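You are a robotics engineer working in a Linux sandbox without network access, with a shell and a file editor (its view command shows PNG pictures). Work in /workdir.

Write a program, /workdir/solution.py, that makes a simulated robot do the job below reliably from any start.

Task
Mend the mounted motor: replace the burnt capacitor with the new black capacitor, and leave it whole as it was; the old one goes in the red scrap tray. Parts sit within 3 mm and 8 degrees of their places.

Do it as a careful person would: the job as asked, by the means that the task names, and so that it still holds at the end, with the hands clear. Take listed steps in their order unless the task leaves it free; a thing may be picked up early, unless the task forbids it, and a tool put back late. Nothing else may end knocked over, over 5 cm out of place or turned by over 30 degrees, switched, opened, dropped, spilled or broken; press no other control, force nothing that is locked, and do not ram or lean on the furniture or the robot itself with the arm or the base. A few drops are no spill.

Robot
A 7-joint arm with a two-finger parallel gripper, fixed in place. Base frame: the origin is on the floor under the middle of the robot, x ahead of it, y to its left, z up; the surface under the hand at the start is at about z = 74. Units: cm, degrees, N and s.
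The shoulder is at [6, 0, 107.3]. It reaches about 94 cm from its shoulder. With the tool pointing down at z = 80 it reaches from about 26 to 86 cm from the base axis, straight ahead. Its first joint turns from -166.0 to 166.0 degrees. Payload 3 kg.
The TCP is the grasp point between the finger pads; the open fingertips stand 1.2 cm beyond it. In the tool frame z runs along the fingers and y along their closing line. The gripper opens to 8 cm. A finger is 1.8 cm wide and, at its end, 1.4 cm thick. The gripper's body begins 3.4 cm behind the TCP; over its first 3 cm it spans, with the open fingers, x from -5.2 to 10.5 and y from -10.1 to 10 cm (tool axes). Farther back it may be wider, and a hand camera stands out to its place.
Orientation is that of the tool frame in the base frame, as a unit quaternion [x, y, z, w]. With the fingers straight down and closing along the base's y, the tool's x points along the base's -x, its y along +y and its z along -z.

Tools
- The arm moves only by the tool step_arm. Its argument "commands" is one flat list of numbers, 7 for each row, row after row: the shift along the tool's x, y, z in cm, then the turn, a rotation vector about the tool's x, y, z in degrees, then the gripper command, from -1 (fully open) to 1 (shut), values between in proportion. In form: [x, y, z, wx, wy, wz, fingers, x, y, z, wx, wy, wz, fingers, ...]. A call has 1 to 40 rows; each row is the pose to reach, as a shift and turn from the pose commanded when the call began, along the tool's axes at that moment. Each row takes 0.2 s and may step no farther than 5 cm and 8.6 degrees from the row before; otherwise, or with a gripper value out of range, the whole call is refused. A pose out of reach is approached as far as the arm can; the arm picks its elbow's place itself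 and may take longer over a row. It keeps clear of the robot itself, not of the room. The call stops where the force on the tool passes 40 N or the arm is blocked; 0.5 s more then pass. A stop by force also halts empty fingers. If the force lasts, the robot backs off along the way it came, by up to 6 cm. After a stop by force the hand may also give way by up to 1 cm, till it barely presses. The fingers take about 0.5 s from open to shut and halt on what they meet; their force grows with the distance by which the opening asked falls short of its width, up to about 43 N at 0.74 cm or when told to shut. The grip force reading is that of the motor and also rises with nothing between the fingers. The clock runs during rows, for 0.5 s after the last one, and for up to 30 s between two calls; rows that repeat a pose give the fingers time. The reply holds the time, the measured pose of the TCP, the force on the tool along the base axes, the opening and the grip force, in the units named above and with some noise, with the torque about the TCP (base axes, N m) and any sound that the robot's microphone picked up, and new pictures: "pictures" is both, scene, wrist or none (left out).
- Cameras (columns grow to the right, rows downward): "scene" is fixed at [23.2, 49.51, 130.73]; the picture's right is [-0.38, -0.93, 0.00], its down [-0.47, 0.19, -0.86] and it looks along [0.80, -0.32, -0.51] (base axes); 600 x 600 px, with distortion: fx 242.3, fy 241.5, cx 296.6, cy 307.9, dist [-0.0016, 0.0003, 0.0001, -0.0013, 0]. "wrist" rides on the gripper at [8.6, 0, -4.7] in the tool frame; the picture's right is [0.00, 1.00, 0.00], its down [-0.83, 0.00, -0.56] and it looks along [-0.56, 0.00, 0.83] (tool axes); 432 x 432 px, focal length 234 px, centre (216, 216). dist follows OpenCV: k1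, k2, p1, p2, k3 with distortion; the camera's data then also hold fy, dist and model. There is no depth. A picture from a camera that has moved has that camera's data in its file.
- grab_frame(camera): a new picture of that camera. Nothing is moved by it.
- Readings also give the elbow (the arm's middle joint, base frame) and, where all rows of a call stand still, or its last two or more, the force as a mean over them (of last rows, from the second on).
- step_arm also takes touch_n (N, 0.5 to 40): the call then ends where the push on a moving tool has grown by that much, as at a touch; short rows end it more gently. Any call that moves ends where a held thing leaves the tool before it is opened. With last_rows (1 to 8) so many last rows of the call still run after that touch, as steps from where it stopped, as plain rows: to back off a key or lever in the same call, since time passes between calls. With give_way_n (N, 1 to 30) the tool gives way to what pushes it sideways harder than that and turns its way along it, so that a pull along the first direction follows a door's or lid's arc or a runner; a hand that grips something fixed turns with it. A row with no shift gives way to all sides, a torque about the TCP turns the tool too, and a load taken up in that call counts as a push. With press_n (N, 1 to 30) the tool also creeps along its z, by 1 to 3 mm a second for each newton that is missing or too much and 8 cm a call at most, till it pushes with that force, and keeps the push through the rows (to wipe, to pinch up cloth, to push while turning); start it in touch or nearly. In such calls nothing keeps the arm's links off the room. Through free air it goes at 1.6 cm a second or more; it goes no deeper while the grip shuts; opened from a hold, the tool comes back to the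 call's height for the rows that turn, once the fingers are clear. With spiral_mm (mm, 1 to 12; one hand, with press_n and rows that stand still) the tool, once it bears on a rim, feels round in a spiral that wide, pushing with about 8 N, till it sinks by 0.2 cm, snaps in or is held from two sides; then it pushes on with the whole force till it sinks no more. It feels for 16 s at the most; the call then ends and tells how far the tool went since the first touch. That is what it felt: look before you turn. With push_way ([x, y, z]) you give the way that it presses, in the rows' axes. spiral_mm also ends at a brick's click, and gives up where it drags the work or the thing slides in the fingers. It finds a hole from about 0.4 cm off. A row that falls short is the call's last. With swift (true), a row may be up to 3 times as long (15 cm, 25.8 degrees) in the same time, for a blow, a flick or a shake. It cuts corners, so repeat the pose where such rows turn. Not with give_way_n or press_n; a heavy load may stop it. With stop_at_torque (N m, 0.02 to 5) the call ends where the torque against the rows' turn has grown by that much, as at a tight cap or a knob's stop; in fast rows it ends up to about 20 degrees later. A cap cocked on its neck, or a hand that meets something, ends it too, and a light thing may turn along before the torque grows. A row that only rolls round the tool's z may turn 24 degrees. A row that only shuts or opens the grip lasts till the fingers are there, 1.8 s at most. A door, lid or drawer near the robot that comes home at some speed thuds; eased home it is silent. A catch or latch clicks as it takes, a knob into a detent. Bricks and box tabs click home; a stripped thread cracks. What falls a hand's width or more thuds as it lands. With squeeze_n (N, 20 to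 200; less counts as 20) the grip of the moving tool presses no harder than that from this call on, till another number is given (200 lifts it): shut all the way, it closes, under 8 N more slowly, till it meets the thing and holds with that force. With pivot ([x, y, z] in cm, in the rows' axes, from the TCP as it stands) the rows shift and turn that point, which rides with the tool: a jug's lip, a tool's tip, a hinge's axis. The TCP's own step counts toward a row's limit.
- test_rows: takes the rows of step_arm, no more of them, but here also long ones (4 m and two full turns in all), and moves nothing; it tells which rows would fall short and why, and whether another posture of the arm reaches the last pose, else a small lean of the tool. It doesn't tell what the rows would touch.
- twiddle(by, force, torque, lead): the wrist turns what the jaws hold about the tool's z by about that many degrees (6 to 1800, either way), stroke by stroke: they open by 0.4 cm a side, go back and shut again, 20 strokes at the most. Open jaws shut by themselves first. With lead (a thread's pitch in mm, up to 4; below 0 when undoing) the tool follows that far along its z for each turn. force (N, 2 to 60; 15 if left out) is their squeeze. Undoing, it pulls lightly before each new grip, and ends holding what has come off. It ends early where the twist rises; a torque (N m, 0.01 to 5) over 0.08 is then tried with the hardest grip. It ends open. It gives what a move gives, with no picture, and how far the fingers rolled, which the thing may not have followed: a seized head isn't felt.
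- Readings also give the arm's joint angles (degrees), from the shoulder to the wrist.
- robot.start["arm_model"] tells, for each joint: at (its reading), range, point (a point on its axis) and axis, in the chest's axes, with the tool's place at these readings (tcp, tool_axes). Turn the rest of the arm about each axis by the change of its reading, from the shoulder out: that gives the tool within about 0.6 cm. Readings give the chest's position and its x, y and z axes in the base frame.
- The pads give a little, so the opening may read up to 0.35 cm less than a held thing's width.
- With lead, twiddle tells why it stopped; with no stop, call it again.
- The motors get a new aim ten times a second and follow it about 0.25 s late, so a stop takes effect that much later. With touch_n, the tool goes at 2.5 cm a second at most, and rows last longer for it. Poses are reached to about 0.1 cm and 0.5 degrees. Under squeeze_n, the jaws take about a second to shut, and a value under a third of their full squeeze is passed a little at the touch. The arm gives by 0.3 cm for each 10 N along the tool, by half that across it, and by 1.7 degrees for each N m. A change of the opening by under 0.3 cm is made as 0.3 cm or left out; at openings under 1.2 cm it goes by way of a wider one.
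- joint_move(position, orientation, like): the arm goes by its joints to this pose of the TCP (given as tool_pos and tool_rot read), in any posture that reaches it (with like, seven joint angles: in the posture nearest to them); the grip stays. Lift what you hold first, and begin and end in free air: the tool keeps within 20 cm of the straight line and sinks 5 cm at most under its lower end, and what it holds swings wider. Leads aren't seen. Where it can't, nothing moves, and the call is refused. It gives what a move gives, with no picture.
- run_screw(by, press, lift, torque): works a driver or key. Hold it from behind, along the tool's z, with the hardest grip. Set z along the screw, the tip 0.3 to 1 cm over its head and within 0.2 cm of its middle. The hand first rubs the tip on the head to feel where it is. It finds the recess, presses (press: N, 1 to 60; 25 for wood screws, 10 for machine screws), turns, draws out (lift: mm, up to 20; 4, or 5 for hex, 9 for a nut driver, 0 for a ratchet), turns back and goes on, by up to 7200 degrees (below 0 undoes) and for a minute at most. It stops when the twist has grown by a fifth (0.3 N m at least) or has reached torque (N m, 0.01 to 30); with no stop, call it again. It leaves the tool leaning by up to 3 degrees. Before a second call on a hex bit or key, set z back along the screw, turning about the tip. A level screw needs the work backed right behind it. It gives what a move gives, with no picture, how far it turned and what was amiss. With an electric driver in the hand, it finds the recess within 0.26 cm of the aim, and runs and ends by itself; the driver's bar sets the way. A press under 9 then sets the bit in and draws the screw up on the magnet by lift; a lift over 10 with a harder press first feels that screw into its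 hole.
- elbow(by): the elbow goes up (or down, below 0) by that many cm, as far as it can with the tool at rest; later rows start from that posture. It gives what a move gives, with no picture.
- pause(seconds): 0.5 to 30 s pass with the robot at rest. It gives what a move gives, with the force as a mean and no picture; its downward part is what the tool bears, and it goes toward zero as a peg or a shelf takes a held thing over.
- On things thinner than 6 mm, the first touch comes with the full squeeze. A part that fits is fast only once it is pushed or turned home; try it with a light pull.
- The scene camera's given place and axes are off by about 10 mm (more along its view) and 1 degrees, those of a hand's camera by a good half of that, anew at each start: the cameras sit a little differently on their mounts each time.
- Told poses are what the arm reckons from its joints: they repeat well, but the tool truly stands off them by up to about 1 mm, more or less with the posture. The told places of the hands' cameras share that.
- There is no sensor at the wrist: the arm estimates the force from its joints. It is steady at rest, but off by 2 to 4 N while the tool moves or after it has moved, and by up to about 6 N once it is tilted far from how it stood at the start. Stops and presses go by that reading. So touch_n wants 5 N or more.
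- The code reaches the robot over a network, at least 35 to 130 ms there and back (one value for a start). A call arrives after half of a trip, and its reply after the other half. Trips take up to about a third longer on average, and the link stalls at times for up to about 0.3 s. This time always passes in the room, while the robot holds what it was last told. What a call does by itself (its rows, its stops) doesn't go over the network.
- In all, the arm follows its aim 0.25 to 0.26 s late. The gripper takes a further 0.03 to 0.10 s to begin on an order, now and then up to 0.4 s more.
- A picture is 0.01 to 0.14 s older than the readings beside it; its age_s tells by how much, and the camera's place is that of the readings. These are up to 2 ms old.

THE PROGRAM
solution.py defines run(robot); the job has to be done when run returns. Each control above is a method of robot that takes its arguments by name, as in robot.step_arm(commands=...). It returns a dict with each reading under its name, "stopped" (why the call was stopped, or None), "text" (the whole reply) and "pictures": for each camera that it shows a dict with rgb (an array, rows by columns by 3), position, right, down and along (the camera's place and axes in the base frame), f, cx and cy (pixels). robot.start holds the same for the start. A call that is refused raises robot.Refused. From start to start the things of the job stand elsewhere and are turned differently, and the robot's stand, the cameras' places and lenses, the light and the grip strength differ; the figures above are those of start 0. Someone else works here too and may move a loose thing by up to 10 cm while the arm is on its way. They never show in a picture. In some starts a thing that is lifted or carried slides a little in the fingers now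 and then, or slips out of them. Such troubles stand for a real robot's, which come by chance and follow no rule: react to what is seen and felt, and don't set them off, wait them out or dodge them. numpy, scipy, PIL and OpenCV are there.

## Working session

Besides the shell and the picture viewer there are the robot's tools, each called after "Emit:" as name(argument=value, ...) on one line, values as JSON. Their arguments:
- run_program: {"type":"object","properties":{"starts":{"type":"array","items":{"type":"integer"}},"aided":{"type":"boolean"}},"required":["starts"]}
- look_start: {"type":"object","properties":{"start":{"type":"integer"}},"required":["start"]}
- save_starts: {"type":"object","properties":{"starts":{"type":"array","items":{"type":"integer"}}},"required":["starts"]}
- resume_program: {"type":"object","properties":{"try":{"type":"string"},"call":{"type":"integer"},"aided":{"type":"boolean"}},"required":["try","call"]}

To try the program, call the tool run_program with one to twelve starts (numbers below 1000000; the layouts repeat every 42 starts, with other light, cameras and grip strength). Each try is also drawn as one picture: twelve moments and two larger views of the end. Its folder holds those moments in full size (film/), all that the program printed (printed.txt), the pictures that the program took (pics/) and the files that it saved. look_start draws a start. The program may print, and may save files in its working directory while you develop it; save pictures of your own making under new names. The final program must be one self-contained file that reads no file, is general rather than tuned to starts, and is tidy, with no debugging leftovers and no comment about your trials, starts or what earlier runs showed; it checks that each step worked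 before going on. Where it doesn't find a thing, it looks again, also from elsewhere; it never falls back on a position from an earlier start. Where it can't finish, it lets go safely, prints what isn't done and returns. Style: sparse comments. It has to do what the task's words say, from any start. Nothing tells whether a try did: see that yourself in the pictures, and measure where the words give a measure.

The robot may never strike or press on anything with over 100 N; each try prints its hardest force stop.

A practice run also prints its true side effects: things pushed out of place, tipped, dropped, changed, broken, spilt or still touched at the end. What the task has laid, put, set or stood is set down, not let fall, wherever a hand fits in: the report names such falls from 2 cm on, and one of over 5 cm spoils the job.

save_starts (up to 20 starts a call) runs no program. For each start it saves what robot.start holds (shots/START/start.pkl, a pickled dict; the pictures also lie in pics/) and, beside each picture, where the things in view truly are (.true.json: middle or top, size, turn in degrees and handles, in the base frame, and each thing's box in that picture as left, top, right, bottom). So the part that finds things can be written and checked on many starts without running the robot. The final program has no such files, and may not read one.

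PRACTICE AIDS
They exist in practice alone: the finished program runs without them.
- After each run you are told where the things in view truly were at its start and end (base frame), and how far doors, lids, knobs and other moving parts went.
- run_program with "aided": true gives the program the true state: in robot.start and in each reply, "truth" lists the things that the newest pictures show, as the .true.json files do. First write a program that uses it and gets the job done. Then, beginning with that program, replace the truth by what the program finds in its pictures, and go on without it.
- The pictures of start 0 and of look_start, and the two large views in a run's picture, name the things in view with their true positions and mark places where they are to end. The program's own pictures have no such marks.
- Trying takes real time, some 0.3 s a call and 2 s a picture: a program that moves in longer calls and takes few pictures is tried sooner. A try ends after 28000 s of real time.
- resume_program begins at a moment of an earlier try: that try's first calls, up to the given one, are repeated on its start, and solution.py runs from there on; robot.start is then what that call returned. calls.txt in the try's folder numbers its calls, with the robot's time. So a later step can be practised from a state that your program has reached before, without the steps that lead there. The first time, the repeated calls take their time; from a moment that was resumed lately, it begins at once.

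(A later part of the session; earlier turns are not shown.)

```bash
cd /workdir && cat src/f_job.py
```

```text
# Looks at the bench: x, y, distance, yaw and pitch.
SURVEY = [(-10, 15, 28, 0, 10), (0, 0, 24, -55, 0), (-2, -6, 20, 0, 25), (2, -6, 24, 55, 0), (-12, -22, 28, 0, 10)]
AREAS = [(-6, -10), (-10, 8), (6, 12), (8, -14), (-18, -10), (-8, -26), (-6, 22)]
FOUND = 0.55


def sits_at(part, place, reach, tilt):
    """Whether a part is at a place, either way round."""
    return any(far < reach and turn < tilt for far, turn in (gap(part.pose, place @ pose(yaw=yaw)) for yaw in (0, 180)))


class Job:
    def __init__(self, robot):
        self.robot, self.arm = robot, Arm(robot)
        self.mount, self.bench, self.room = np.eye(4), None, None
        self.new, self.old, self.cover, self.tray = self.parts = make_parts()
        self.load, self.grasp = None, None

    def seat(self, part):
        return self.bench @ pose(z=part.seat)

    def known(self, but=None):
        boxes = bench_boxes(self.bench)
        for part in self.parts:
            if part is not but and part.pose is not None:
                boxes.update(part.boxes(part.pose))
        if self.arm.held and but not in (None, self.load):
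            boxes.update(self.load.boxes(self.arm.pose @ inv(self.grasp)))
        return boxes

    def view(self):
        view = View(self.robot.grab_frame(camera="wrist")["pictures"]["wrist"], self.arm.width, self.mount)
        if self.room and not self.arm.held:
            self.room.note(view)
        return view

    def body(self):
        """Points on the hand and on what it holds."""
        points = hand_points(self.arm.width)
        return np.float32(np.r_[points, apply(inv(self.grasp), self.load.points)]) if self.arm.held else points

    def travel(self, T):
        """Goes to T, or to the height of travel over it; what is held is kept low."""
        heights = self.room.heights(self.known().values(), 0.8)
        lowest = TABLE_Z + (3 if self.arm.held else 9)
        self.arm.move(*self.room.route(heights, self.arm.pose, T, self.body(), lowest), step=2.5 if self.arm.held else 4)
        if not self.arm.held and lean_of(T) < 20:
            self.arm.raise_elbow()

    def look_at(self, spot, distance, turn=0, pitch=12):
        """Takes a picture of a spot, at the nearest pitch that is clear and within reach."""
        pitches = np.array([12, 0, -12, -24])
        tools = np.array([looking(spot, distance, bearing(pose(*spot)) + turn, each) for each in pitches])
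        spare = self.room.spare(self.room.heights(self.known().values(), 1.0), tools, self.body())
        lifts = np.maximum(np.maximum(1.5 - spare, TABLE_Z + 10 - tools[:, 2, 3]), 0)
        for k in np.argsort(lifts + 0.25 * abs(pitches - pitch)):
            if self.arm.reaches(raised(tools[k], lifts[k])):
                self.travel(raised(tools[k], lifts[k]))
                break
        return self.view()

    def sight_bench(self):
        """Sweeps high over the table; yields each likely pose of the bench."""
        height, ahead = max(self.arm.pose[2, 3], TABLE_Z + 31), bearing(self.arm.pose)
        for turn in (None, 35, 0, -35, 70, -70):
            if turn is not None:
                self.arm.move(pose(*SHOULDER, 0, np.clip(ahead + turn, -80, 80)) @ hand(42, 0, height))
            score, bench = find_plate([self.view()])
            for sure in (1.0, 0.5):
                if 0.15 < score < sure:
                    T = looking(apply(bench, [2, 0, 0]), 42, bearing(bench), 0)
                    score, bench = find_plate([self.view()]) if self.arm.visit(raised(T, height - T[2, 3])) else (0, None)
            if score > 0.42:
                yield bench
                self.arm.move(raised(self.arm.pose, height - self.arm.pose[2, 3]))

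    def survey(self):
        for bench in self.sight_bench():
            self.arm.visit(bench @ looking([0, -4, 0], 31, 0, 0))
            views = [self.view()]
            score, bench = find_plate(views)
            if score > 0.35:
                views += [self.view() for x, y, *way in SURVEY if self.arm.visit(bench @ looking([x, y, 0], *way))]
                mount, bench, fitting = calibrate(views, bench)
                if fitting >= 60:
                    break
        else:
            raise Setback("the motor was not found")
        self.mount, self.bench, self.room = mount, bench, Room(bench)
        for view in views:
            view.mount = mount
            self.room.note(view)
        self.cover.pose, self.old.pose = self.seat(self.cover), self.seat(self.old)
        for part in (self.tray, self.new):
            score, part.pose = self.find(part, views, bench[:3, 3], 40)
            if score < 1.5 * FOUND:
                self.locate(part, bench[:3, 3] if part.pose is None else part.pose[:3, 3])
        self.room.solid = self.room.back & self.room.wide(self.known().values())

    def find(self, part, views, middle, reach):
        """Searches the views for a part within reach of a spot."""
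        known = self.known(part)
        spots = apply(self.bench, grid(np.arange(-28, 21, 0.7), np.arange(-40, 32, 0.7), [0]))
        spots = spots[norm(spots[:, :2] - middle[:2], axis=1) < reach]
        if part is self.tray:
            return search(part, views, known, spots)
        hints = [self.seat(part), self.bench @ BLOCK][:1 + bool(part.pins)]
        hints = [place for place in hints if norm(place[:2, 3] - middle[:2]) < reach and not self.taken(part, place)]
        self.room.screen(known.values(), views)
        score, place = search(part, views, known, spots, hints)
        floats = place is None or self.room.spare(self.room.tops(known.values(), 0.3), place[None], part.points)[0] > 0.8
        return (0.0, None) if floats else (score, place)

    def seek(self, part, spot, reach, distance, pitch):
        spot = np.array([*spot[:2], TABLE_Z + 1])
        return self.find(part, [self.look_at(spot, distance, turn, pitch) for turn in (-55, 0, 55)], spot, reach)

    def taken(self, part, place):
        twin = self.old if part is self.new else self.new
        return bool(part.pins) and twin.pose is not None and gap(twin.pose, place)[0] < 1.5

    def locate(self, part, near):
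        """Looks for a part from three sides, first near where it was and then all over the bench."""
        part.pose = None
        for spot in [near] + [apply(self.bench, [x, y, 0]) for x, y in AREAS]:
            score, place = self.seek(part, spot, 14, 22, 12)
            if score > 0.5 * FOUND and (score < 1.8 * FOUND or norm(place[:2, 3] - spot[:2]) > 8 or part is self.cover and lean_of(place) > 10):
                score, place = self.seek(part, place[:3, 3], 4, 2 * part.half.max() + 15, 12 if part is self.tray else -10)
            if score > FOUND:
                part.pose = place
                return
        raise Setback(f"the {part.name} was not found")

    def check(self, part, view, least=0.7 * FOUND):
        """Whether a view shows a part where it is thought to be; corrects that pose, or forgets it."""
        evidence = [Evidence(view, part, part.pose[:3, 3], self.known(part))]
        score, place = track(evidence, part.pose, [[0.4, 0.4, 0, 5, 0, 0]])
        far, turn = gap(place, part.pose)
        if score < least or far > 0.5 * part.half.max() or turn > 12:
            part.pose = None
        elif not sits_at(part, self.seat(part), 0.01, 0.1):
            part.pose = place
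        return part.pose is not None

    def measure(self, view):
        """Corrects the grasp for how the part has slid or turned between the pads."""
        place = view.tool @ inv(self.grasp)
        evidence = [Evidence(view, self.load, place[:3, 3], self.known())]
        score, place = track(evidence, place, [[0.4, 0, 0.4, 0, 0, 0], [0.5, 0, 0.5, 0, 10, 0]], view.tool)
        if score > 0.8 * FOUND:
            self.grasp = inv(place) @ view.tool

    def planner(self, part):
        return Planner(self.arm, self.room, self.bench, self.tray.pose, part, list(self.known(part).values()))

    def take(self, part, aim):
        arm = self.arm
        for _ in range(3):
            planned = part.pose
            plugged = sits_at(part, self.seat(part), 0.7, 8) or sits_at(part, self.bench @ BLOCK, 0.7, 15)
            tool, grasp, width, opening = self.planner(part).choose_pick(aim, 3 + lean_of(planned) if plugged else 60)
            over = apply(planned, part.corners)[:, 2].max() + 1.25 - tool[2, 3]
            self.travel(raised(tool, over + 4))
            arm.open(opening)
            for height in (over + 4, over + 0.8):
                arm.move(raised(part.pose @ inv(planned) @ tool, height), step=2.5)
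                if not self.check(part, self.view()):
                    raise Setback(f"the {part.name} is not where it was")
                if not sits_at(part, planned, 0.35, 5):
                    break
            else:
                break
        tool = part.pose @ inv(planned) @ tool
        part.pose = part.left = None
        if not arm.feel(tool, 0.3):
            raise Setback(f"the fingers met something on their way to the {part.name}")
        arm.settle(tool)
        arm.shut(width)
        self.room.bare |= self.room.tops(part.boxes(planned).values(), 1.6) > 0
        self.load, self.grasp = part, grasp @ inv(tool) @ arm.pose
        self.grasp[:3, :3] = grasp[:3, :3]
        arm.move(raised(arm.pose, 1.5), step=0.3 if plugged else 0.7)

    def put(self, part, aim):
        arm, planner = self.arm, self.planner(part)
        for _ in range(3):
            planned = self.grasp
            kind, place = planner.choose_place(aim, planned, arm.held)
            self.travel(place @ planned)
            view = self.view()
            self.measure(view)
            if kind == "tray" and not self.check(self.tray, view, 0.5 * FOUND):
                raise Setback("the tray is not where it was")
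            far, turn = gap(planned, self.grasp)
            if far < 0.3 and turn < 3:
                break
        entry = {"seat": 1.3 if part.pins else 1.85, "block": 1.3}.get(kind, 0.8)
        if not arm.feel(raised(place @ self.grasp, entry), 0.3):
            raise Setback(f"the {part.name} met something on its way down")
        if kind in ("seat", "block"):
            self.measure(self.view())
            arm.settle(raised(place @ self.grasp, entry))
        if kind == "seat":
            self.plug_in(place)
        else:
            self.set_down(place, kind)
        arm.open(arm.held + RELEASE)
        part.left, part.pose = kind, levelled(part, place)
        self.withdraw()
        if gap(part.pose, place)[1] > 12:
            part.pose = None
        elif kind != "table":
            arm.open()
            self.travel(hand(*place[:2, 3], TABLE_Z + 10, angles(self.bench)[0]))
            self.check(part, self.view())

    def short_of(self, place):
        """How far the held part still is above its place."""
        return (self.arm.pose @ inv(self.grasp))[2, 3] - place[2, 3]

    def plug_in(self, place):
        """Feels the held part into the socket and presses it till it snaps home."""
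        for spiral in (3, 2, 2, 3, 4):
            if self.arm.press(28, 3, spiral_mm=spiral):
                return
            self.measure(self.view())
            short = self.short_of(place)
            self.arm.settle(raised(place @ self.grasp, short + 0.1))
        if short > 0.12:
            raise Setback(f"the {self.load.name} did not snap home")

    def set_down(self, place, kind):
        if not self.arm.feel(raised(place @ self.grasp, -0.7), 1.1, 0.2) and kind == "block":
            self.arm.press(10, 3, spiral_mm=4)
        if self.short_of(place) > (1.0 if kind == "table" else 0.55):
            raise Setback(f"the {self.load.name} did not go down into its place")

    def withdraw(self):
        """Lifts the empty hand straight out from among the things."""
        self.arm.move(raised(self.arm.pose, max(TABLE_Z + 10 - self.arm.pose[2, 3], 0)), step=2.5)

    def arrived(self, part, aim):
        if aim == "seat":
            return part.left == "seat" and sits_at(part, self.seat(part), 0.6, 5)
        if aim == "block":
            return sits_at(part, self.bench @ BLOCK, 0.6, 15)
        if aim == "tray":
            return (abs((inv(self.tray.pose) @ part.pose)[:3, 3]) < self.tray.half - 0.5).all()
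        return part.left == "park" and part.pose[2, 2] > 0.98

    def bring(self, part, aim):
        """Moves a part, by as many steps and fresh tries as it takes, until it is seen to be at its aim."""
        near, troubles = self.arm.pose, []
        for _ in range(20):
            try:
                if self.tray.pose is None:
                    self.locate(self.tray, near[:3, 3])
                if not self.arm.held:
                    if part.pose is None:
                        self.locate(part, near[:3, 3])
                    if self.arrived(part, aim):
                        return
                    self.take(part, aim)
                self.put(part, aim)
                near = self.arm.pose
            except Setback as setback:
                troubles.append(str(setback))
                if troubles.count(str(setback)) > 4:
                    raise
                print(f"Trying again: {setback}.")
                near, part.pose = self.arm.pose if part.pose is None else part.pose, None
                self.recover()
        raise Setback(f"the {part.name} could not be brought to its place")

    def recover(self):
        arm = self.arm
        try:
            if arm.held:
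                arm.move(raised(arm.pose, 1.5), step=0.7)
                return
            if arm.fingers == 1 and arm.width > 0.5:
                arm.open(min(arm.width + RELEASE, 8))
            self.withdraw()
            arm.open()
        except Setback:
            arm.raise_elbow()

    def scrap(self):
        self.check(self.tray, self.look_at(self.tray.pose[:3, 3], 24))
        self.bring(self.old, "tray")

    def inspect(self):
        self.check(self.old, self.look_at(self.old.pose[:3, 3], 20), 0.5 * FOUND)
        self.bring(self.old, "tray")
        self.travel(self.bench @ hand(z=10))
        self.check(self.cover, self.view())
        self.bring(self.cover, "seat")

    def leave(self):
        """Sets down what is still held, and takes the hand clear."""
        arm = self.arm
        if arm.held:
            with suppress(Setback):
                self.put(self.load, None)
        if arm.held:
            with suppress(Setback):
                arm.feel(raised(arm.pose, TABLE_Z - arm.pose[2, 3]), 99)
                arm.open(arm.held + RELEASE)
        with suppress(Setback):
            arm.move(raised(arm.pose, max(TABLE_Z + 20 - arm.pose[2, 3], 0)))


def run(robot):
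    job = Job(robot)
    steps = [("find the motor, the tray and the new capacitor", job.survey),
             ("stand the new capacitor in the block", lambda: job.bring(job.new, "block")),
             ("take the cover off", lambda: job.bring(job.cover, "park")),
             ("put the burnt capacitor in the tray", job.scrap),
             ("plug the new capacitor in", lambda: job.bring(job.new, "seat")),
             ("put the cover back", lambda: job.bring(job.cover, "seat")),
             ("look the work over", job.inspect)]
    report = "The motor is mended and the burnt capacitor is in the tray."
    for done, (_, step) in enumerate(steps):
        try:
            step()
        except (Setback, robot.Refused) as trouble:
            report = f"Stopped, because {trouble}. Not done: {'; '.join(name for name, _ in steps[done:])}."
            break
    job.leave()
    print(report)
```

```bash
cd /workdir && cat src/a_geom.py src/b2_bench.py src/b_view.py
```

```text
from contextlib import suppress

import cv2
import numpy as np
from numpy.linalg import inv, norm
from scipy.optimize import least_squares
from scipy.spatial.transform import Rotation

TABLE_Z = 74.0
CELL = 0.125
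RELEASE = 1.0
SHOULDER = np.array([6.0, 0.0])
DOWN = np.diag([-1.0, 1.0, -1.0, 1.0])
LENS = np.array([[0, -0.827, -0.562, 8.575], [1, 0, 0, 0], [0, -0.562, 0.827, -4.71], [0, 0, 0, 1]])


def pose(x=0.0, y=0.0, z=0.0, yaw=0.0, pitch=0.0, roll=0.0):
    return poses([[x, y, z, yaw, pitch, roll]])[0]


def poses(rows):
    """A stack of poses from rows of x, y, z, yaw, pitch and roll."""
    rows = np.array(rows, float)
    T = np.tile(np.eye(4), (len(rows), 1, 1))
    T[:, :3, :3] = Rotation.from_euler("ZYX", rows[:, 3:], degrees=True).as_matrix()
    T[:, :3, 3] = rows[:, :3]
    return T


def hand(*args, **kwargs):
    """A tool pose: fingers down, and with a positive pitch the camera's side raised."""
    return pose(*args, **kwargs) @ DOWN


def angles(T):
    return Rotation.from_matrix(T[:3, :3]).as_euler("ZYX", degrees=True)


def apply(T, points):
    """Points moved by a pose, or by each pose of a stack."""
    return np.asarray(points) @ T[..., :3, :3].swapaxes(-1, -2) + (T[:, None, :3, 3] if T.ndim > 2 else T[:3, 3])


def raised(T, height):
    return pose(z=height) @ T


def gap(A, B):
    """Distance and angle between two poses."""
    cosine = (np.trace(A[:3, :3].T @ B[:3, :3]) - 1) / 2
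    return norm(A[:3, 3] - B[:3, 3]), np.degrees(np.arccos(np.clip(cosine, -1, 1)))


def bearing(T):
    x, y = (T[..., :2, 3] - SHOULDER).T
    return np.degrees(np.arctan2(y, x))


def grid(*axes):
    return np.stack(np.meshgrid(*axes, indexing="ij"), -1).reshape(-1, len(axes))


def shell(half, spacing):
    """Points on the surface of a box about the origin."""
    points = grid(*[np.linspace(-h, h, int(np.ceil(2 * h / spacing)) + 1) for h in half])
    return points[np.isclose(abs(points), half).any(1)]


def box(T, low, high):
    """A box as the pose of its middle and its half sizes."""
    low, high = np.array(low, float), np.array(high, float)
    return T @ pose(*(low + high) / 2), (high - low) / 2


def free_share(start, points, boxes):
    """Which share of the way from start to each point is free of the boxes."""
    share = np.ones(points.shape[:-1])
    for T, half in boxes:
        origin = apply(inv(T), start)
        way = apply(inv(T), points) - origin + 1e-9
        ends = (-half - origin) / way, (half - origin) / way
        enter, leave = np.minimum(*ends).max(-1), np.maximum(*ends).min(-1)
        share = np.where((enter < leave) & (enter > 0), np.minimum(share, enter), share)
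    return share


def finger_boxes(tool, width):
    """The fingers' ends, and behind them their links, which slope outward."""
    parts = [(0.0, 1.45, -1.1, 1.25), (0.5, 2.1, -1.6, -0.6), (1.0, 2.7, -3.6, -1.4)]
    return [box(tool @ pose(yaw=side), [-0.95, width / 2 + a, low], [0.95, width / 2 + b, high])
            for side in (0, 180) for a, b, low, high in parts]


def bench_boxes(bench):
    """What is fixed, in the bench's frame: origin on the table under the socket, x towards the motor."""
    extents = dict(plate=([-4, -4.5, 0], [13, 4.5, 0.4]), flange=([-2, -2.8, 0], [2, 2.8, 0.8]),
                   socket=([-1.65, -2.45, 0], [1.65, 2.45, 2.25]), motor=([6, -3, 0], [12, 3, 6.0]),
                   hub=([7.6, -1.4, 5], [10.4, 1.4, 6.6]), shaft=([8.6, -0.4, 5], [9.4, 0.4, 9.5]),
                   block=([-4.7, -15.1, 0], [-1.3, -9.9, 1.1]))
    return {name: box(bench, *extent) for name, extent in extents.items()}
def find_plate(views):
    """The likeliest place of the motor's plate: a bluish oblong with wood round it."""
    inside = shell([8, 4, 0], 0.8) + [4.5, 0, 0.4]
    inside = inside[(inside[:, 0] < -2.5) | (abs(inside[:, 1]) > 3.5)]
    around = np.r_[grid([-5], np.arange(-4, 4.1, 0.4), [0]), grid(np.arange(-4, 9.0), [-5.6, 5.6], [0])]
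    spots = grid(np.arange(-20, 90.0), np.arange(-90, 90.0), [TABLE_Z])
    blues = [blur(ramp(view.pale, 0.4, 0.8), 1.5) for view in views]
    spots = spots[lookup(blur(blues[-1], 12), views[-1].project(spots)) > 0.15]
    best = 0.0, None
    for yaw in range(-80, 81, 5) if len(spots) else ():
        places = poses(np.c_[spots, yaw + bearing(poses(np.c_[spots, 0 * spots])), 0 * spots[:, :2]])
        score = 0
        for view, blue in zip(views, blues):
            pixels = view.project(apply(places, inside))
            score += (np.sqrt(lookup(blue, pixels).mean(1)) * (1 - lookup(view.wood, pixels).mean(1)) ** 3
                      * lookup(view.wood, view.project(apply(places, around))).mean(1)) / len(views)
        if score.max() > best[0]:
            best = score.max(), places[score.argmax()]
    return best


def find_edges(image, pixels, normals, reach):
    """How far along each normal the image falls most steeply, and by how much."""
    steps = np.arange(-reach - 1, reach + 1.01, 0.25)
    profile = lookup(image, pixels[:, None] + normals[:, None] * steps[:, None])
    fall = profile[:, :-8] - profile[:, 8:]
    steps, peak = steps[4:-4], fall.argmax(1)
    weight = np.maximum(fall - 0.6 * fall.max(1, keepdims=True), 0) * (abs(steps - steps[peak, None]) < 2) + 1e-9
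    return weight @ steps / weight.sum(1), fall.max(1)


def landmarks(width):
    """Edges as points, outward normals and directions: the plate's, the block's holes' and the fingertips'."""
    plate = [[x, 4.5 * side, 0.4, 0, side, 0] for x in np.arange(-3, 12.1, 0.5) for side in (1, -1)]
    plate += [[4.5 + 8.5 * side, y, 0.4, side, 0, 0] for y in np.arange(-3.5, 3.6, 0.25) for side in (1, -1)]
    circle = [(np.cos(turn), np.sin(turn)) for turn in np.radians(range(0, 360, 30))]
    holes = [[-3 + 0.31 * c, y + 0.31 * s, 1.1, c, s, 0] for y in (-13.4, -11.6) for c, s in circle]
    tips = [[0.9, side * (width / 2 + y), 1.0, 0, 0, 1] for y in np.arange(0.3, 0.8, 0.04) for side in (1, -1)]
    groups = zip(map(np.array, (plate, holes, tips)), ([0, 0, 1], [0, 0, 1], [1, 0, 0]))
    return [(rows[:, :3], rows[:, 3:], np.cross(rows[:, 3:], up)) for rows, up in groups]


def calibrate(views, bench):
    """Fits the camera's seat on the hand and the bench's pose; also counts the points that fit on the holes."""
    spread = np.array([0.8, 0.8, 0.8, 1, 1, 1, 3, 3, 0.1, 10, 0.02, 0.03, 0.06])
    marks = [(view, kind, *group) for view in views for kind, group in enumerate(landmarks(view.width))]

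    def frame(p, view, kind):
        return inv(view.told @ pose(*p[:6])) @ (view.tool if kind == 2 else bench @ pose(*p[6:10]))

    def misfits(p):
        return [((view.pixels(apply(frame(p, view, kind), points + p[10 + kind] * normals)) - found) * way).sum(1)
                for view, kind, points, normals, found, way in matches]

    p = np.zeros(13)
    for reach in (18, 12, 6, 3, 2, 1.5):
        matches = []
        for view, kind, points, normals, along in marks:
            local, marked = frame(p, view, kind), points + p[10 + kind] * normals
            pixels = view.pixels(apply(local, marked))
            way = (view.pixels(apply(local, marked + 0.1 * along)) - pixels)[:, ::-1] * [1, -1]
            way /= norm(way, axis=1, keepdims=True)
            image = -view.plain.mean(2) if kind else blur(view.plain[..., 2] - view.plain[..., 0], 0.6)
            shift, fall = find_edges(image, pixels, way, (reach, min(reach, 2.5), 3 * reach)[kind])
            found = pixels + way * shift[:, None]
            keep = (fall > 0.08) & (lookup(view.wood, found + 4 * way) > 0.5) & (kind == 0 or reach < 6)
            if kind == 0:
                eye = inv(local)[:3, 3]
                tall = [box(np.eye(4), [-2.3, -3.1, 0.5], [2.3, 3.1, 5.8]), box(np.eye(4), [5.7, -3.3, 0.5], [12.3, 3.3, 6])]
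                keep &= (((eye - points) * normals).sum(1) < 2) & (free_share(eye, points, tall) == 1)
            matches.append((view, kind, points[keep], normals[keep], found[keep], way[keep]))
        p = least_squares(lambda q: np.concatenate(misfits(q) + [0.3 * q / spread]), p,
                          loss="cauchy", f_scale=max(reach / 5, 0.4), x_scale=spread).x
    calibrate.info = p, misfits(p), matches
    return pose(*p[:6]), bench @ pose(*p[6:10]), (abs(np.concatenate(misfits(p)[1::3])) < 0.8).sum()
def ramp(value, zero, one):
    return np.clip((value - zero) / (one - zero), 0, 1)


def blur(image, sigma):
    return cv2.GaussianBlur(image, (0, 0), sigma)


def lookup(image, pixels):
    """Reads an image between its pixels; outside it reads zero."""
    flat = np.float32(pixels).reshape(-1, 2)
    rows = np.pad(flat, ((0, -len(flat) % 1024 + 1024), (0, 0))).reshape(-1, 1024, 2)
    values = cv2.remap(image, rows, None, cv2.INTER_LINEAR).reshape((-1,) + image.shape[2:])
    return values[:len(flat)].reshape(pixels.shape[:-1] + image.shape[2:])


class View:
    """A wrist picture, with its colours taken relative to the wood of the table."""

    def __init__(self, picture, width, mount):
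        self.width, self.mount, self.blank = width, mount, False
        self.told = pose(*picture["position"])
        self.told[:3, :3] = Rotation.from_matrix(np.c_[picture["right"], picture["down"], picture["along"]]).as_matrix()
        self.tool = self.told @ inv(LENS)
        self.focal, self.centre = picture["f"], np.float32([picture["cx"] - 0.5, picture["cy"] - 0.5])
        self.rgb = picture["rgb"].astype(np.float32)
        red, green, blue = np.log(blur(self.rgb, 0.7) + 4).transpose(2, 0, 1)
        light, warm, green = (red + green + blue) / 3, red - blue, green - (red + blue) / 2
        wood = (abs(warm - 0.7) < 0.38) & (abs(green - 0.11) < 0.09) & (light > 3.7)
        lit = wood & (light >= np.median(light[wood])) if wood.sum() > 500 else light >= np.median(light)
        self.light, self.warm, self.green = (c - np.median(c[lit]) for c in (light, warm, green))
        self.plain = self.rgb / np.median(self.rgb[lit], 0)
        # Wood grows warmer in the shade; allowing for that, it has no paleness.
        self.pale = 0.3 * np.maximum(-self.light - 0.2, 0) - self.warm
        self.wood = ramp(self.pale, 0.3, 0.15) * ramp(self.pale, -0.5, -0.3) * ramp(abs(self.green - 0.03), 0.18, 0.12)

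    @property
    def camera(self):
        return self.told @ self.mount

    def pixels(self, local):
        return local[..., :2] / np.maximum(local[..., 2:], 0.01) * self.focal + self.centre

    def project(self, points):
        return self.pixels(apply(inv(self.camera), points))

    def shows(self, spot, reach):
        """Whether the surroundings of a spot lie in the picture, and its middle clear of the fingers."""
        framed = (abs(self.project(spot + shell([reach, reach, 0], 99)) - self.centre) < self.centre).all()
        return framed and free_share(self.camera[:3, 3], spot[None], finger_boxes(self.tool, self.width))[0] == 1

    def nearness(self, boxes, margin):
        """For each pixel the inverse depth of the nearest box that it shows, or zero."""
        image = np.zeros(self.light.shape, np.float32)
        for T, half in boxes:
            T, half = inv(self.camera) @ T, half + margin
            corners = apply(T, shell(half, 99))
            if corners[:, 2].max() > 1:
                mask = np.zeros(image.shape, np.uint8)
                cv2.fillConvexPoly(mask, cv2.convexHull(np.int32(np.clip(self.pixels(corners), -2e4, 2e4))), 1)
                far = 100 * np.c_[(np.c_[columns, rows] - self.centre) / self.focal, np.ones(len(rows))]
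                share = free_share(np.zeros(3), far, [(T, half)])
                image[rows, columns] = np.maximum(image[rows, columns], (share < 1) / (100 * share + 2 * margin))
        return image
```

```bash
cd /workdir && cat src/b3_parts.py
```

```text
# The print on both broad faces of a capacitor, in cells of 0.8 by 1 mm.
LABEL = """
......................................
...-++......+++++-...........-++++++-.
..++#+......+#----....--...-.-##----..
..--#+......##++-.....+#-.+#--#+......
....#+......##+##+....+#-.+#--##++++..
....#+......--.-##....+#-.+#--##++++..
...-#+-..--.++--##....+#--+#--#+......
..+####+-#+.+####-....-##++#--#+......
..-----..-....--........-.............
......................................
......................................
......................................
......................................
....--.---..--...--..--...--...----...
...-##-#++-++#+..+#.-#-..-##-.+#+++-..
...++#-###-#--#...#+++...+#++.#+......
..+#+#+--+##++#...+##-...####-++..-...
..--+#-###++##+...-##...-#--#+-###+...
........--..--..................--....
......................................
""".split()
LABEL_POINTS = np.float32([[1, 0.08 * (column - 18.5), 1.05 - 0.1 * line] for line in range(20) for column in range(38)])
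LABEL_INK = np.float32([".-+#".index(cell) for cell in "".join(LABEL)])
LABEL_INK = (LABEL_INK - LABEL_INK.mean()) / LABEL_INK.std()


UPRIGHT, FLAT, ON_EDGE, UPSIDE_DOWN = (0, 0), (-90, 0), (0, 90), (0, 180)


class Part:
    """A loose part: a block with rounded upright edges, z towards its top, y along its width."""

    def __init__(self, name, half, radius, colour, twins, rests, seat=0.0, pins=0.0, marks=None, trust=0.0):
        self.name, self.half, self.colour, self.twins, self.rests = name, np.array(half), colour, twins, rests
        self.seat, self.pins, self.marks, self.trust = seat, pins, marks, trust
        self.pose, self.left = None, None
        self.extents = [(-self.half, self.half)] + [([-0.1, -1, -half[2] - pins], [0.1, 1, 0])] * bool(pins)
        self.points = np.float32(np.concatenate([apply(T, shell(half, 0.5)) for T, half in self.boxes(np.eye(4)).values()]))
        self.corners = np.concatenate([apply(T, shell(half, 99)) for T, half in self.boxes(np.eye(4)).values()])
        x, y, z = self.half - (0.03 if pins else 0)
        cut = 0.586 * radius
        corners = np.array([[x, cut - y], [x, y - cut], [x - cut, y], [cut - x, y]])
        corners = np.c_[np.r_[corners, -corners], np.zeros(8)]
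        ways = np.roll(corners, -1, 0) - corners
        outward = np.cross(ways, [0, 0, 1]) / norm(ways, axis=1, keepdims=True)
        up, step = np.array([0, 0, z]), np.sqrt(np.mean(half)) / 4.5

        def cells(length):
            count = int(np.ceil(length / step))
            return (np.arange(count) + 0.5) / count

        def patch(origin, a, b, normal):
            shares = grid(cells(norm(a)), cells(norm(b)))
            return [[*(origin + s @ [a, b]), *normal, norm(a) * norm(b) / len(shares)] for s in shares]

        def line(origin, way, *normals):
            shares = cells(1.5 * norm(way))
            return [[*(origin + s * way), *way / len(shares), *normals[0], *normals[1]] for s in shares]

        faces, edges = [], []
        for k, (corner, way, normal) in enumerate(zip(corners, ways, outward)):
            faces += patch(corner - up, way, 2 * up, normal)
            edges += line(corner - up, 2 * up, normal, outward[k - 1])
            edges += line(corner + up, way, normal, up / z) + line(corner - up, way, normal, -up / z)
        for side in (1, -1):
            faces += patch(np.array([cut / 4 - x, cut / 4 - y, side * z]), [2 * x - cut / 2, 0, 0], [0, 2 * y - cut / 2, 0], [0, 0, side])
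        self.faces, self.edges = np.float32(faces), np.float32(edges)
        self.area = self.faces[:, 6].sum() / 4

    def boxes(self, T):
        return {f"{self.name} {k}": box(T, *extent) for k, extent in enumerate(self.extents)}

    def bottom(self, T):
        """Height of the lowest point."""
        return apply(T, self.corners)[..., 2].min(-1)


def black(view, body):
    neutral = ramp(abs(view.green + 0.05), 0.3, 0.18) * ramp(view.warm, -0.8, -0.6)
    return ramp(view.pale, 0.12, 0.35) * neutral, ramp(body, -0.6, -1.2) * neutral


def brown(view, body):
    dark = ramp(body - cv2.medianBlur(np.uint8(50 * view.light + 170), 101) / np.float32(50) + 3.4, -0.2, -0.6)
    unpainted = ramp(view.green, -0.3, -0.18) * ramp(view.warm, -0.55, -0.35)
    foreign = np.maximum(ramp(view.pale, 0.12, 0.35), dark) * unpainted
    return foreign, np.maximum(foreign, 0.8) * unpainted * ramp(body, -0.4, -1.0)


def grey(view, body):
    foreign = ramp(view.pale, 0.08, 0.28) * ramp(abs(view.green + 0.05), 0.3, 0.18)
    return foreign, foreign * ramp(view.pale, 0.8, 0.65) * ramp(body, -1.6, -1.1)


def red(view, body):
    return (ramp(view.green, -0.15, -0.3) * ramp(view.warm, 0.2, 0.5),) * 2


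class Evidence:
    """What a view says about the pose of a part near a place, given the boxes of all else that is known."""

    def __init__(self, view, part, place, known):
        self.view, self.part = view, part
        self.distance = norm(place - view.camera[:3, 3])
        self.scale = view.focal / self.distance
        size = int(0.2 * self.scale) * 2 + 3
        body = cv2.morphologyEx(view.light, cv2.MORPH_OPEN, np.ones((size, size)))
        foreign, alike = part.colour(view, body)
        near = view.nearness(known.values(), 0.12)
        unsure = view.nearness([b for name, b in known.items() if name.split()[0] in part.twins], 0.12)
        fingers = view.nearness(finger_boxes(view.tool, view.width), 0.12)
        plate, tray = ((near > 0) & (near == view.nearness([known[name]] if name in known else [], 0.12)) for name in ("plate", "tray 0"))
        if plate.any():
            warmer, lighter = (c - np.percentile(c[plate], 35) for c in (view.warm, view.light))
            alike = alike * np.where(plate, np.maximum(ramp(warmer, 0.1, 0.22), ramp(lighter, 0.1, 0.3)), 1)
        area = np.where(near > 0, 0.6 * (2 * alike - 1), foreign * (1.3 + 0.7 * alike) - 1)
        area = np.where(tray, 2 * ramp(view.green, -0.45, -0.22) - 1, area) * (unsure + fingers + view.blank == 0)
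        smooth = blur(view.plain, 0.6)
        across, down = (cv2.Sobel(smooth, -1, *order) / 8 for order in ((1, 0), (0, 1)))
        turned = np.dstack([(across ** 2 - down ** 2).mean(2), 2 * (across * down).mean(2)])
        power = norm(turned, axis=2)
        strongest = np.sqrt(cv2.dilate(power, np.ones((5, 5)))) + 0.012 * blur(smooth.mean(2), 2) + 0.004
        self.near = np.maximum(near, fingers)
        shade = view.light if part.marks is rim else np.minimum(view.light - body, 1.2)
        self.sharp = np.float32(np.dstack([area, turned / strongest[..., None] ** 2, shade]))
        self.focus(0)

    def focus(self, softness):
        sigma = softness * self.scale
        self.image = blur(self.sharp, sigma) if sigma > 0.5 else self.sharp
        self.gain, self.fill = np.sqrt(1 + sigma ** 2), 0.25 + 3 * softness

    def read(self, local):
        pixels = self.view.pixels(local)
        return pixels, lookup(self.image, pixels), lookup(self.near, pixels) * local[..., 2] < 1

    def terms(self, places):
        """How well the outline is filled, the edges are met and the marks are matched, for a stack of poses."""
        local = np.float32(inv(self.view.camera) @ places)
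        eye = -(local[:, None, :3, 3] @ local[:, :3, :3])[:, 0]
        faces, edges = self.part.faces, self.part.edges

        def facing(points, normals):
            return eye @ normals.T - (points * normals).sum(1)

        points = apply(local, faces[:, :3])
        _, values, seen = self.read(points)
        weight = np.maximum(facing(faces[:, :3], faces[:, 3:6]), 0) * faces[:, 6] / np.maximum(points[..., 2], 1) ** 3
        filled = (weight * values[..., 0] * seen).sum(1) * self.distance ** 2 / self.part.area

        pixels, values, seen = self.read(apply(local, edges[:, :3]))
        du, dv = np.moveaxis(self.view.pixels(apply(local, edges[:, :3] + edges[:, 3:6])) - pixels, -1, 0)
        one, other = facing(edges[:, :3], edges[:, 6:9]), facing(edges[:, :3], edges[:, 9:])
        weight = (one * other < 0) + 0.5 * ramp(np.minimum(one, other), 0.05 * self.distance, 0.25 * self.distance) * (edges[:, 11] != 0)
        length = np.hypot(du, dv) + 1e-6
        met = self.gain * (values[..., 1] * (dv ** 2 - du ** 2) - values[..., 2] * 2 * du * dv) / length - 0.2 * length
        met = (weight * met * seen).sum(1) / (2 * np.sqrt(self.part.area) * self.scale)

        marks = self.part.marks(self, local, eye) if self.part.marks else 0
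        return filled, met, self.part.trust * marks + 0 * met


def label(evidence, local, eye):
    """How well the print on the broad face that is turned to the camera matches."""
    local[:, :3, :2] *= np.sign(eye[:, :1, None])
    _, values, seen = evidence.read(apply(local, LABEL_POINTS))
    ink = (values[..., 3] - values[..., 3].mean(1, keepdims=True)) * seen
    matched = ink @ LABEL_INK / np.sqrt((ink ** 2).mean(1) + 0.003) / len(LABEL_INK)
    return matched * ramp((abs(eye[:, 0]) - 1) / norm(eye, axis=1), 0.1, 0.5)


def rim(evidence, local, eye):
    """Counts against a pose whose end in view has a light rim though it should be shut, or the reverse."""
    half = evidence.part.half
    local[:, :3, 1:3] *= np.sign(eye[:, 2:, None])
    sides = np.r_[grid([-1, 1], np.linspace(-0.7, 0.7, 8), [1]), grid(np.linspace(-0.6, 0.6, 6), [-1, 1], [1])]
    (_, outer, seen), (_, inner, _) = (evidence.read(apply(local, sides * (half - [inset, inset, 0]))) for inset in (0.17, 0.6))
    seen = seen & (outer[..., 3] != 0)
    hollow = ramp((np.clip(outer[..., 3] - inner[..., 3], -0.1, 0.4) * seen).sum(1) / (seen.sum(1) + 1), 0.05, 0.17)
    return -abs(hollow - (eye[:, 2] < 0)) * seen.mean(1) * ramp((abs(eye[:, 2]) - half[2]) / norm(eye, axis=1), 0.1, 0.4)


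def judge(evidence, places):
    return np.concatenate([np.mean([np.dot([e.fill, 1, 1], e.terms(places[k:k + 300])) for e in evidence], 0)
                           for k in range(0, len(places), 300)])


def refine(evidence, place, spread, axes=np.eye(4), softness=(0.25, 0.12, 0)):
    """Improves a pose by a shrinking random search; spread is in cm and degrees along the given axes."""
    random = np.random.default_rng(0)
    part, spread = evidence[0].part, np.array(spread, float)
    pivot = pose(*place[:3, 3])
    pivot[:3, :3] = axes[:3, :3]
    mean, scatter = np.zeros(6), np.eye(6)
    for level in softness:
        for e in evidence:
            e.focus(level)
        for _ in range(5):
            steps = random.multivariate_normal(mean, scatter, 25 * np.count_nonzero(spread))
            places = pivot @ poses(steps * spread) @ inv(pivot) @ place
            scores = judge(evidence, places) - 2 * np.maximum(TABLE_Z - 0.15 - part.bottom(places), 0)
            best = steps[np.argsort(-scores)[:len(steps) // 7]]
            scatter = 0.3 * scatter + 0.7 * (best - mean).T @ (best - mean) / len(best)
            mean = best.mean(0)
    place = pivot @ pose(*mean * spread) @ inv(pivot) @ place
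    return np.mean([np.dot([0.6, 1, 1], e.terms(place[None])) for e in evidence]), place


def best_of(fits):
    return max(fits, key=lambda fit: fit[0], default=(0.0, None))


def track(evidence, place, spreads, axes=np.eye(4)):
    """Fits a pose that is thought to be known; each wider spread counts only where it fits clearly better."""
    best = refine(evidence, place, np.divide(spreads[0], 4), axes, (0.05, 0))
    for spread in spreads:
        fit = refine(evidence, refine(evidence, place, spread, axes)[1], np.divide(spread, 4), axes, (0, 0))
        best = fit if fit[0] > best[0] + 0.12 else best
    return turn_over(evidence, best, 0.3)


def turn_over(evidence, fit, margin):
    """The same outline with top and bottom swapped, if that fits better."""
    same, other = (refine(evidence, fit[1] @ pose(roll=roll), [0.03, 0.03, 0.03, 0, 0, 0], softness=(0,)) for roll in (0, 180))
    return other if other[0] > same[0] + margin else fit


def support(spots, known):
    """The height of what is known to be under each spot."""
    height = np.full(len(spots), TABLE_Z)
    for T, half in known.values():
        over = (abs(apply(inv(T), spots)[:, :2]) < half[:2]).all(1)
        height[over] = np.maximum(height[over], T[2, 3] + half[2])
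    return height


def settle_fit(evidence, place):
    """Fits a pose that rests level, and a leaning one where that fits clearly better."""
    level = refine(evidence, place, [0.4, 0.4, 0, 6, 0, 0])
    if len(evidence[0].part.rests) == 1:
        return level
    free = refine(evidence, level[1], [0.4, 0.4, 0.4, 8, 10, 10])
    free = refine(evidence, free[1], [0.15, 0.15, 0.15, 3, 3, 3], softness=(0.1, 0))
    return turn_over(evidence, free if free[0] > level[0] + 0.1 else level, 0.05)


def gather(part, views, known, spot):
    """The evidence of the three nearest views that show a spot."""
    views = [view for view in views if view.shows(spot, 0.6 * part.half.max())]
    views.sort(key=lambda view: norm(view.camera[:3, 3] - spot))
    return [Evidence(view, part, spot, known) for view in views[:3]]


def search(part, views, known, spots, hints=()):
    """The best fitting pose of a part near any of the spots or hinted poses, with its score."""
    spots = np.c_[spots[:, :2], support(spots, known) + part.half.mean()]
    evidence = [Evidence(view, part, spots.mean(0), known) for view in views]
    heat = sum(lookup(blur(e.sharp[..., 0].clip(-0.1), 0.5 * part.half.mean() * e.scale), e.view.project(spots)) for e in evidence)
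    offsets = np.linspace(-1, 1, 5) * 0.6 * part.half.max()
    guesses = []
    for _ in range(4):
        spot, warmth = spots[heat.argmax()], heat.max()
        heat[norm(spots - spot, axis=1) < 2 * part.half.max()] = -1
        evidence = gather(part, views, known, spot) if warmth > 0.05 else []
        for e in evidence:
            e.focus(0.25)
        for pitch, roll in part.rests if evidence else ():
            yaws = range(0, 360 if pitch or roll % 180 else 180, 15)
            places = poses(grid(spot[0] + offsets, spot[1] + offsets, [0], yaws, [pitch], [roll]))
            places[:, 2, 3] = support(places[:, :3, 3], known) - part.bottom(places)
            scores = judge(evidence, places)
            for _ in range(3):
                best = places[scores.argmax()]
                guesses.append((scores.max(), best, evidence))
                scores[(places[:, :3, :3] * best[:3, :3]).sum((1, 2)) > 2] = -9
    guesses.sort(key=lambda guess: -guess[0])
    guesses = [(place, evidence) for _, place, evidence in guesses[:7]]
    guesses += [(place, gather(part, views, known, place[:3, 3])) for place in hints]
    guesses = [(refine(evidence, place, [0.4, 0.4, 0.2, 6, 5, 5])[0], place, evidence) for place, evidence in guesses if evidence]
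    guesses.sort(key=lambda guess: -guess[0])
    return best_of([settle_fit(evidence, place) for _, place, evidence in guesses[:3]])


def make_parts():
    fallen = FLAT, ON_EDGE, UPSIDE_DOWN
    new = Part("new capacitor", (1.0, 1.9, 1.5), 0.15, black, ("motor", "hub", "burnt", "cover"), fallen, 3.4, 0.9, label, 1.0)
    old = Part("burnt capacitor", (1.0, 1.9, 1.5), 0.15, brown, ("motor", "hub", "new", "cover", "block"), fallen, 3.4, 0.9, label, 0.5)
    cover = Part("cover", (2.0, 2.8, 2.35), 0.5, grey, ("motor", "hub", "shaft", "socket", "flange"), (UPRIGHT, *fallen), 3.15, 0, rim, 0.7)
    tray = Part("tray", (5.45, 4.95, 1.5), 1.2, red, (), (UPRIGHT,))
    tray.extents = [([-5.5, -5, -1.5], [5.5, 5, -1.1]), ([-5.5, -5, -1.5], [-5.2, 5, 1.5]), ([5.2, -5, -1.5], [5.5, 5, 1.5]),
                    ([-5.5, -5, -1.5], [5.5, -4.7, 1.5]), ([-5.5, 4.7, -1.5], [5.5, 5, 1.5])]
    return new, old, cover, tray
```

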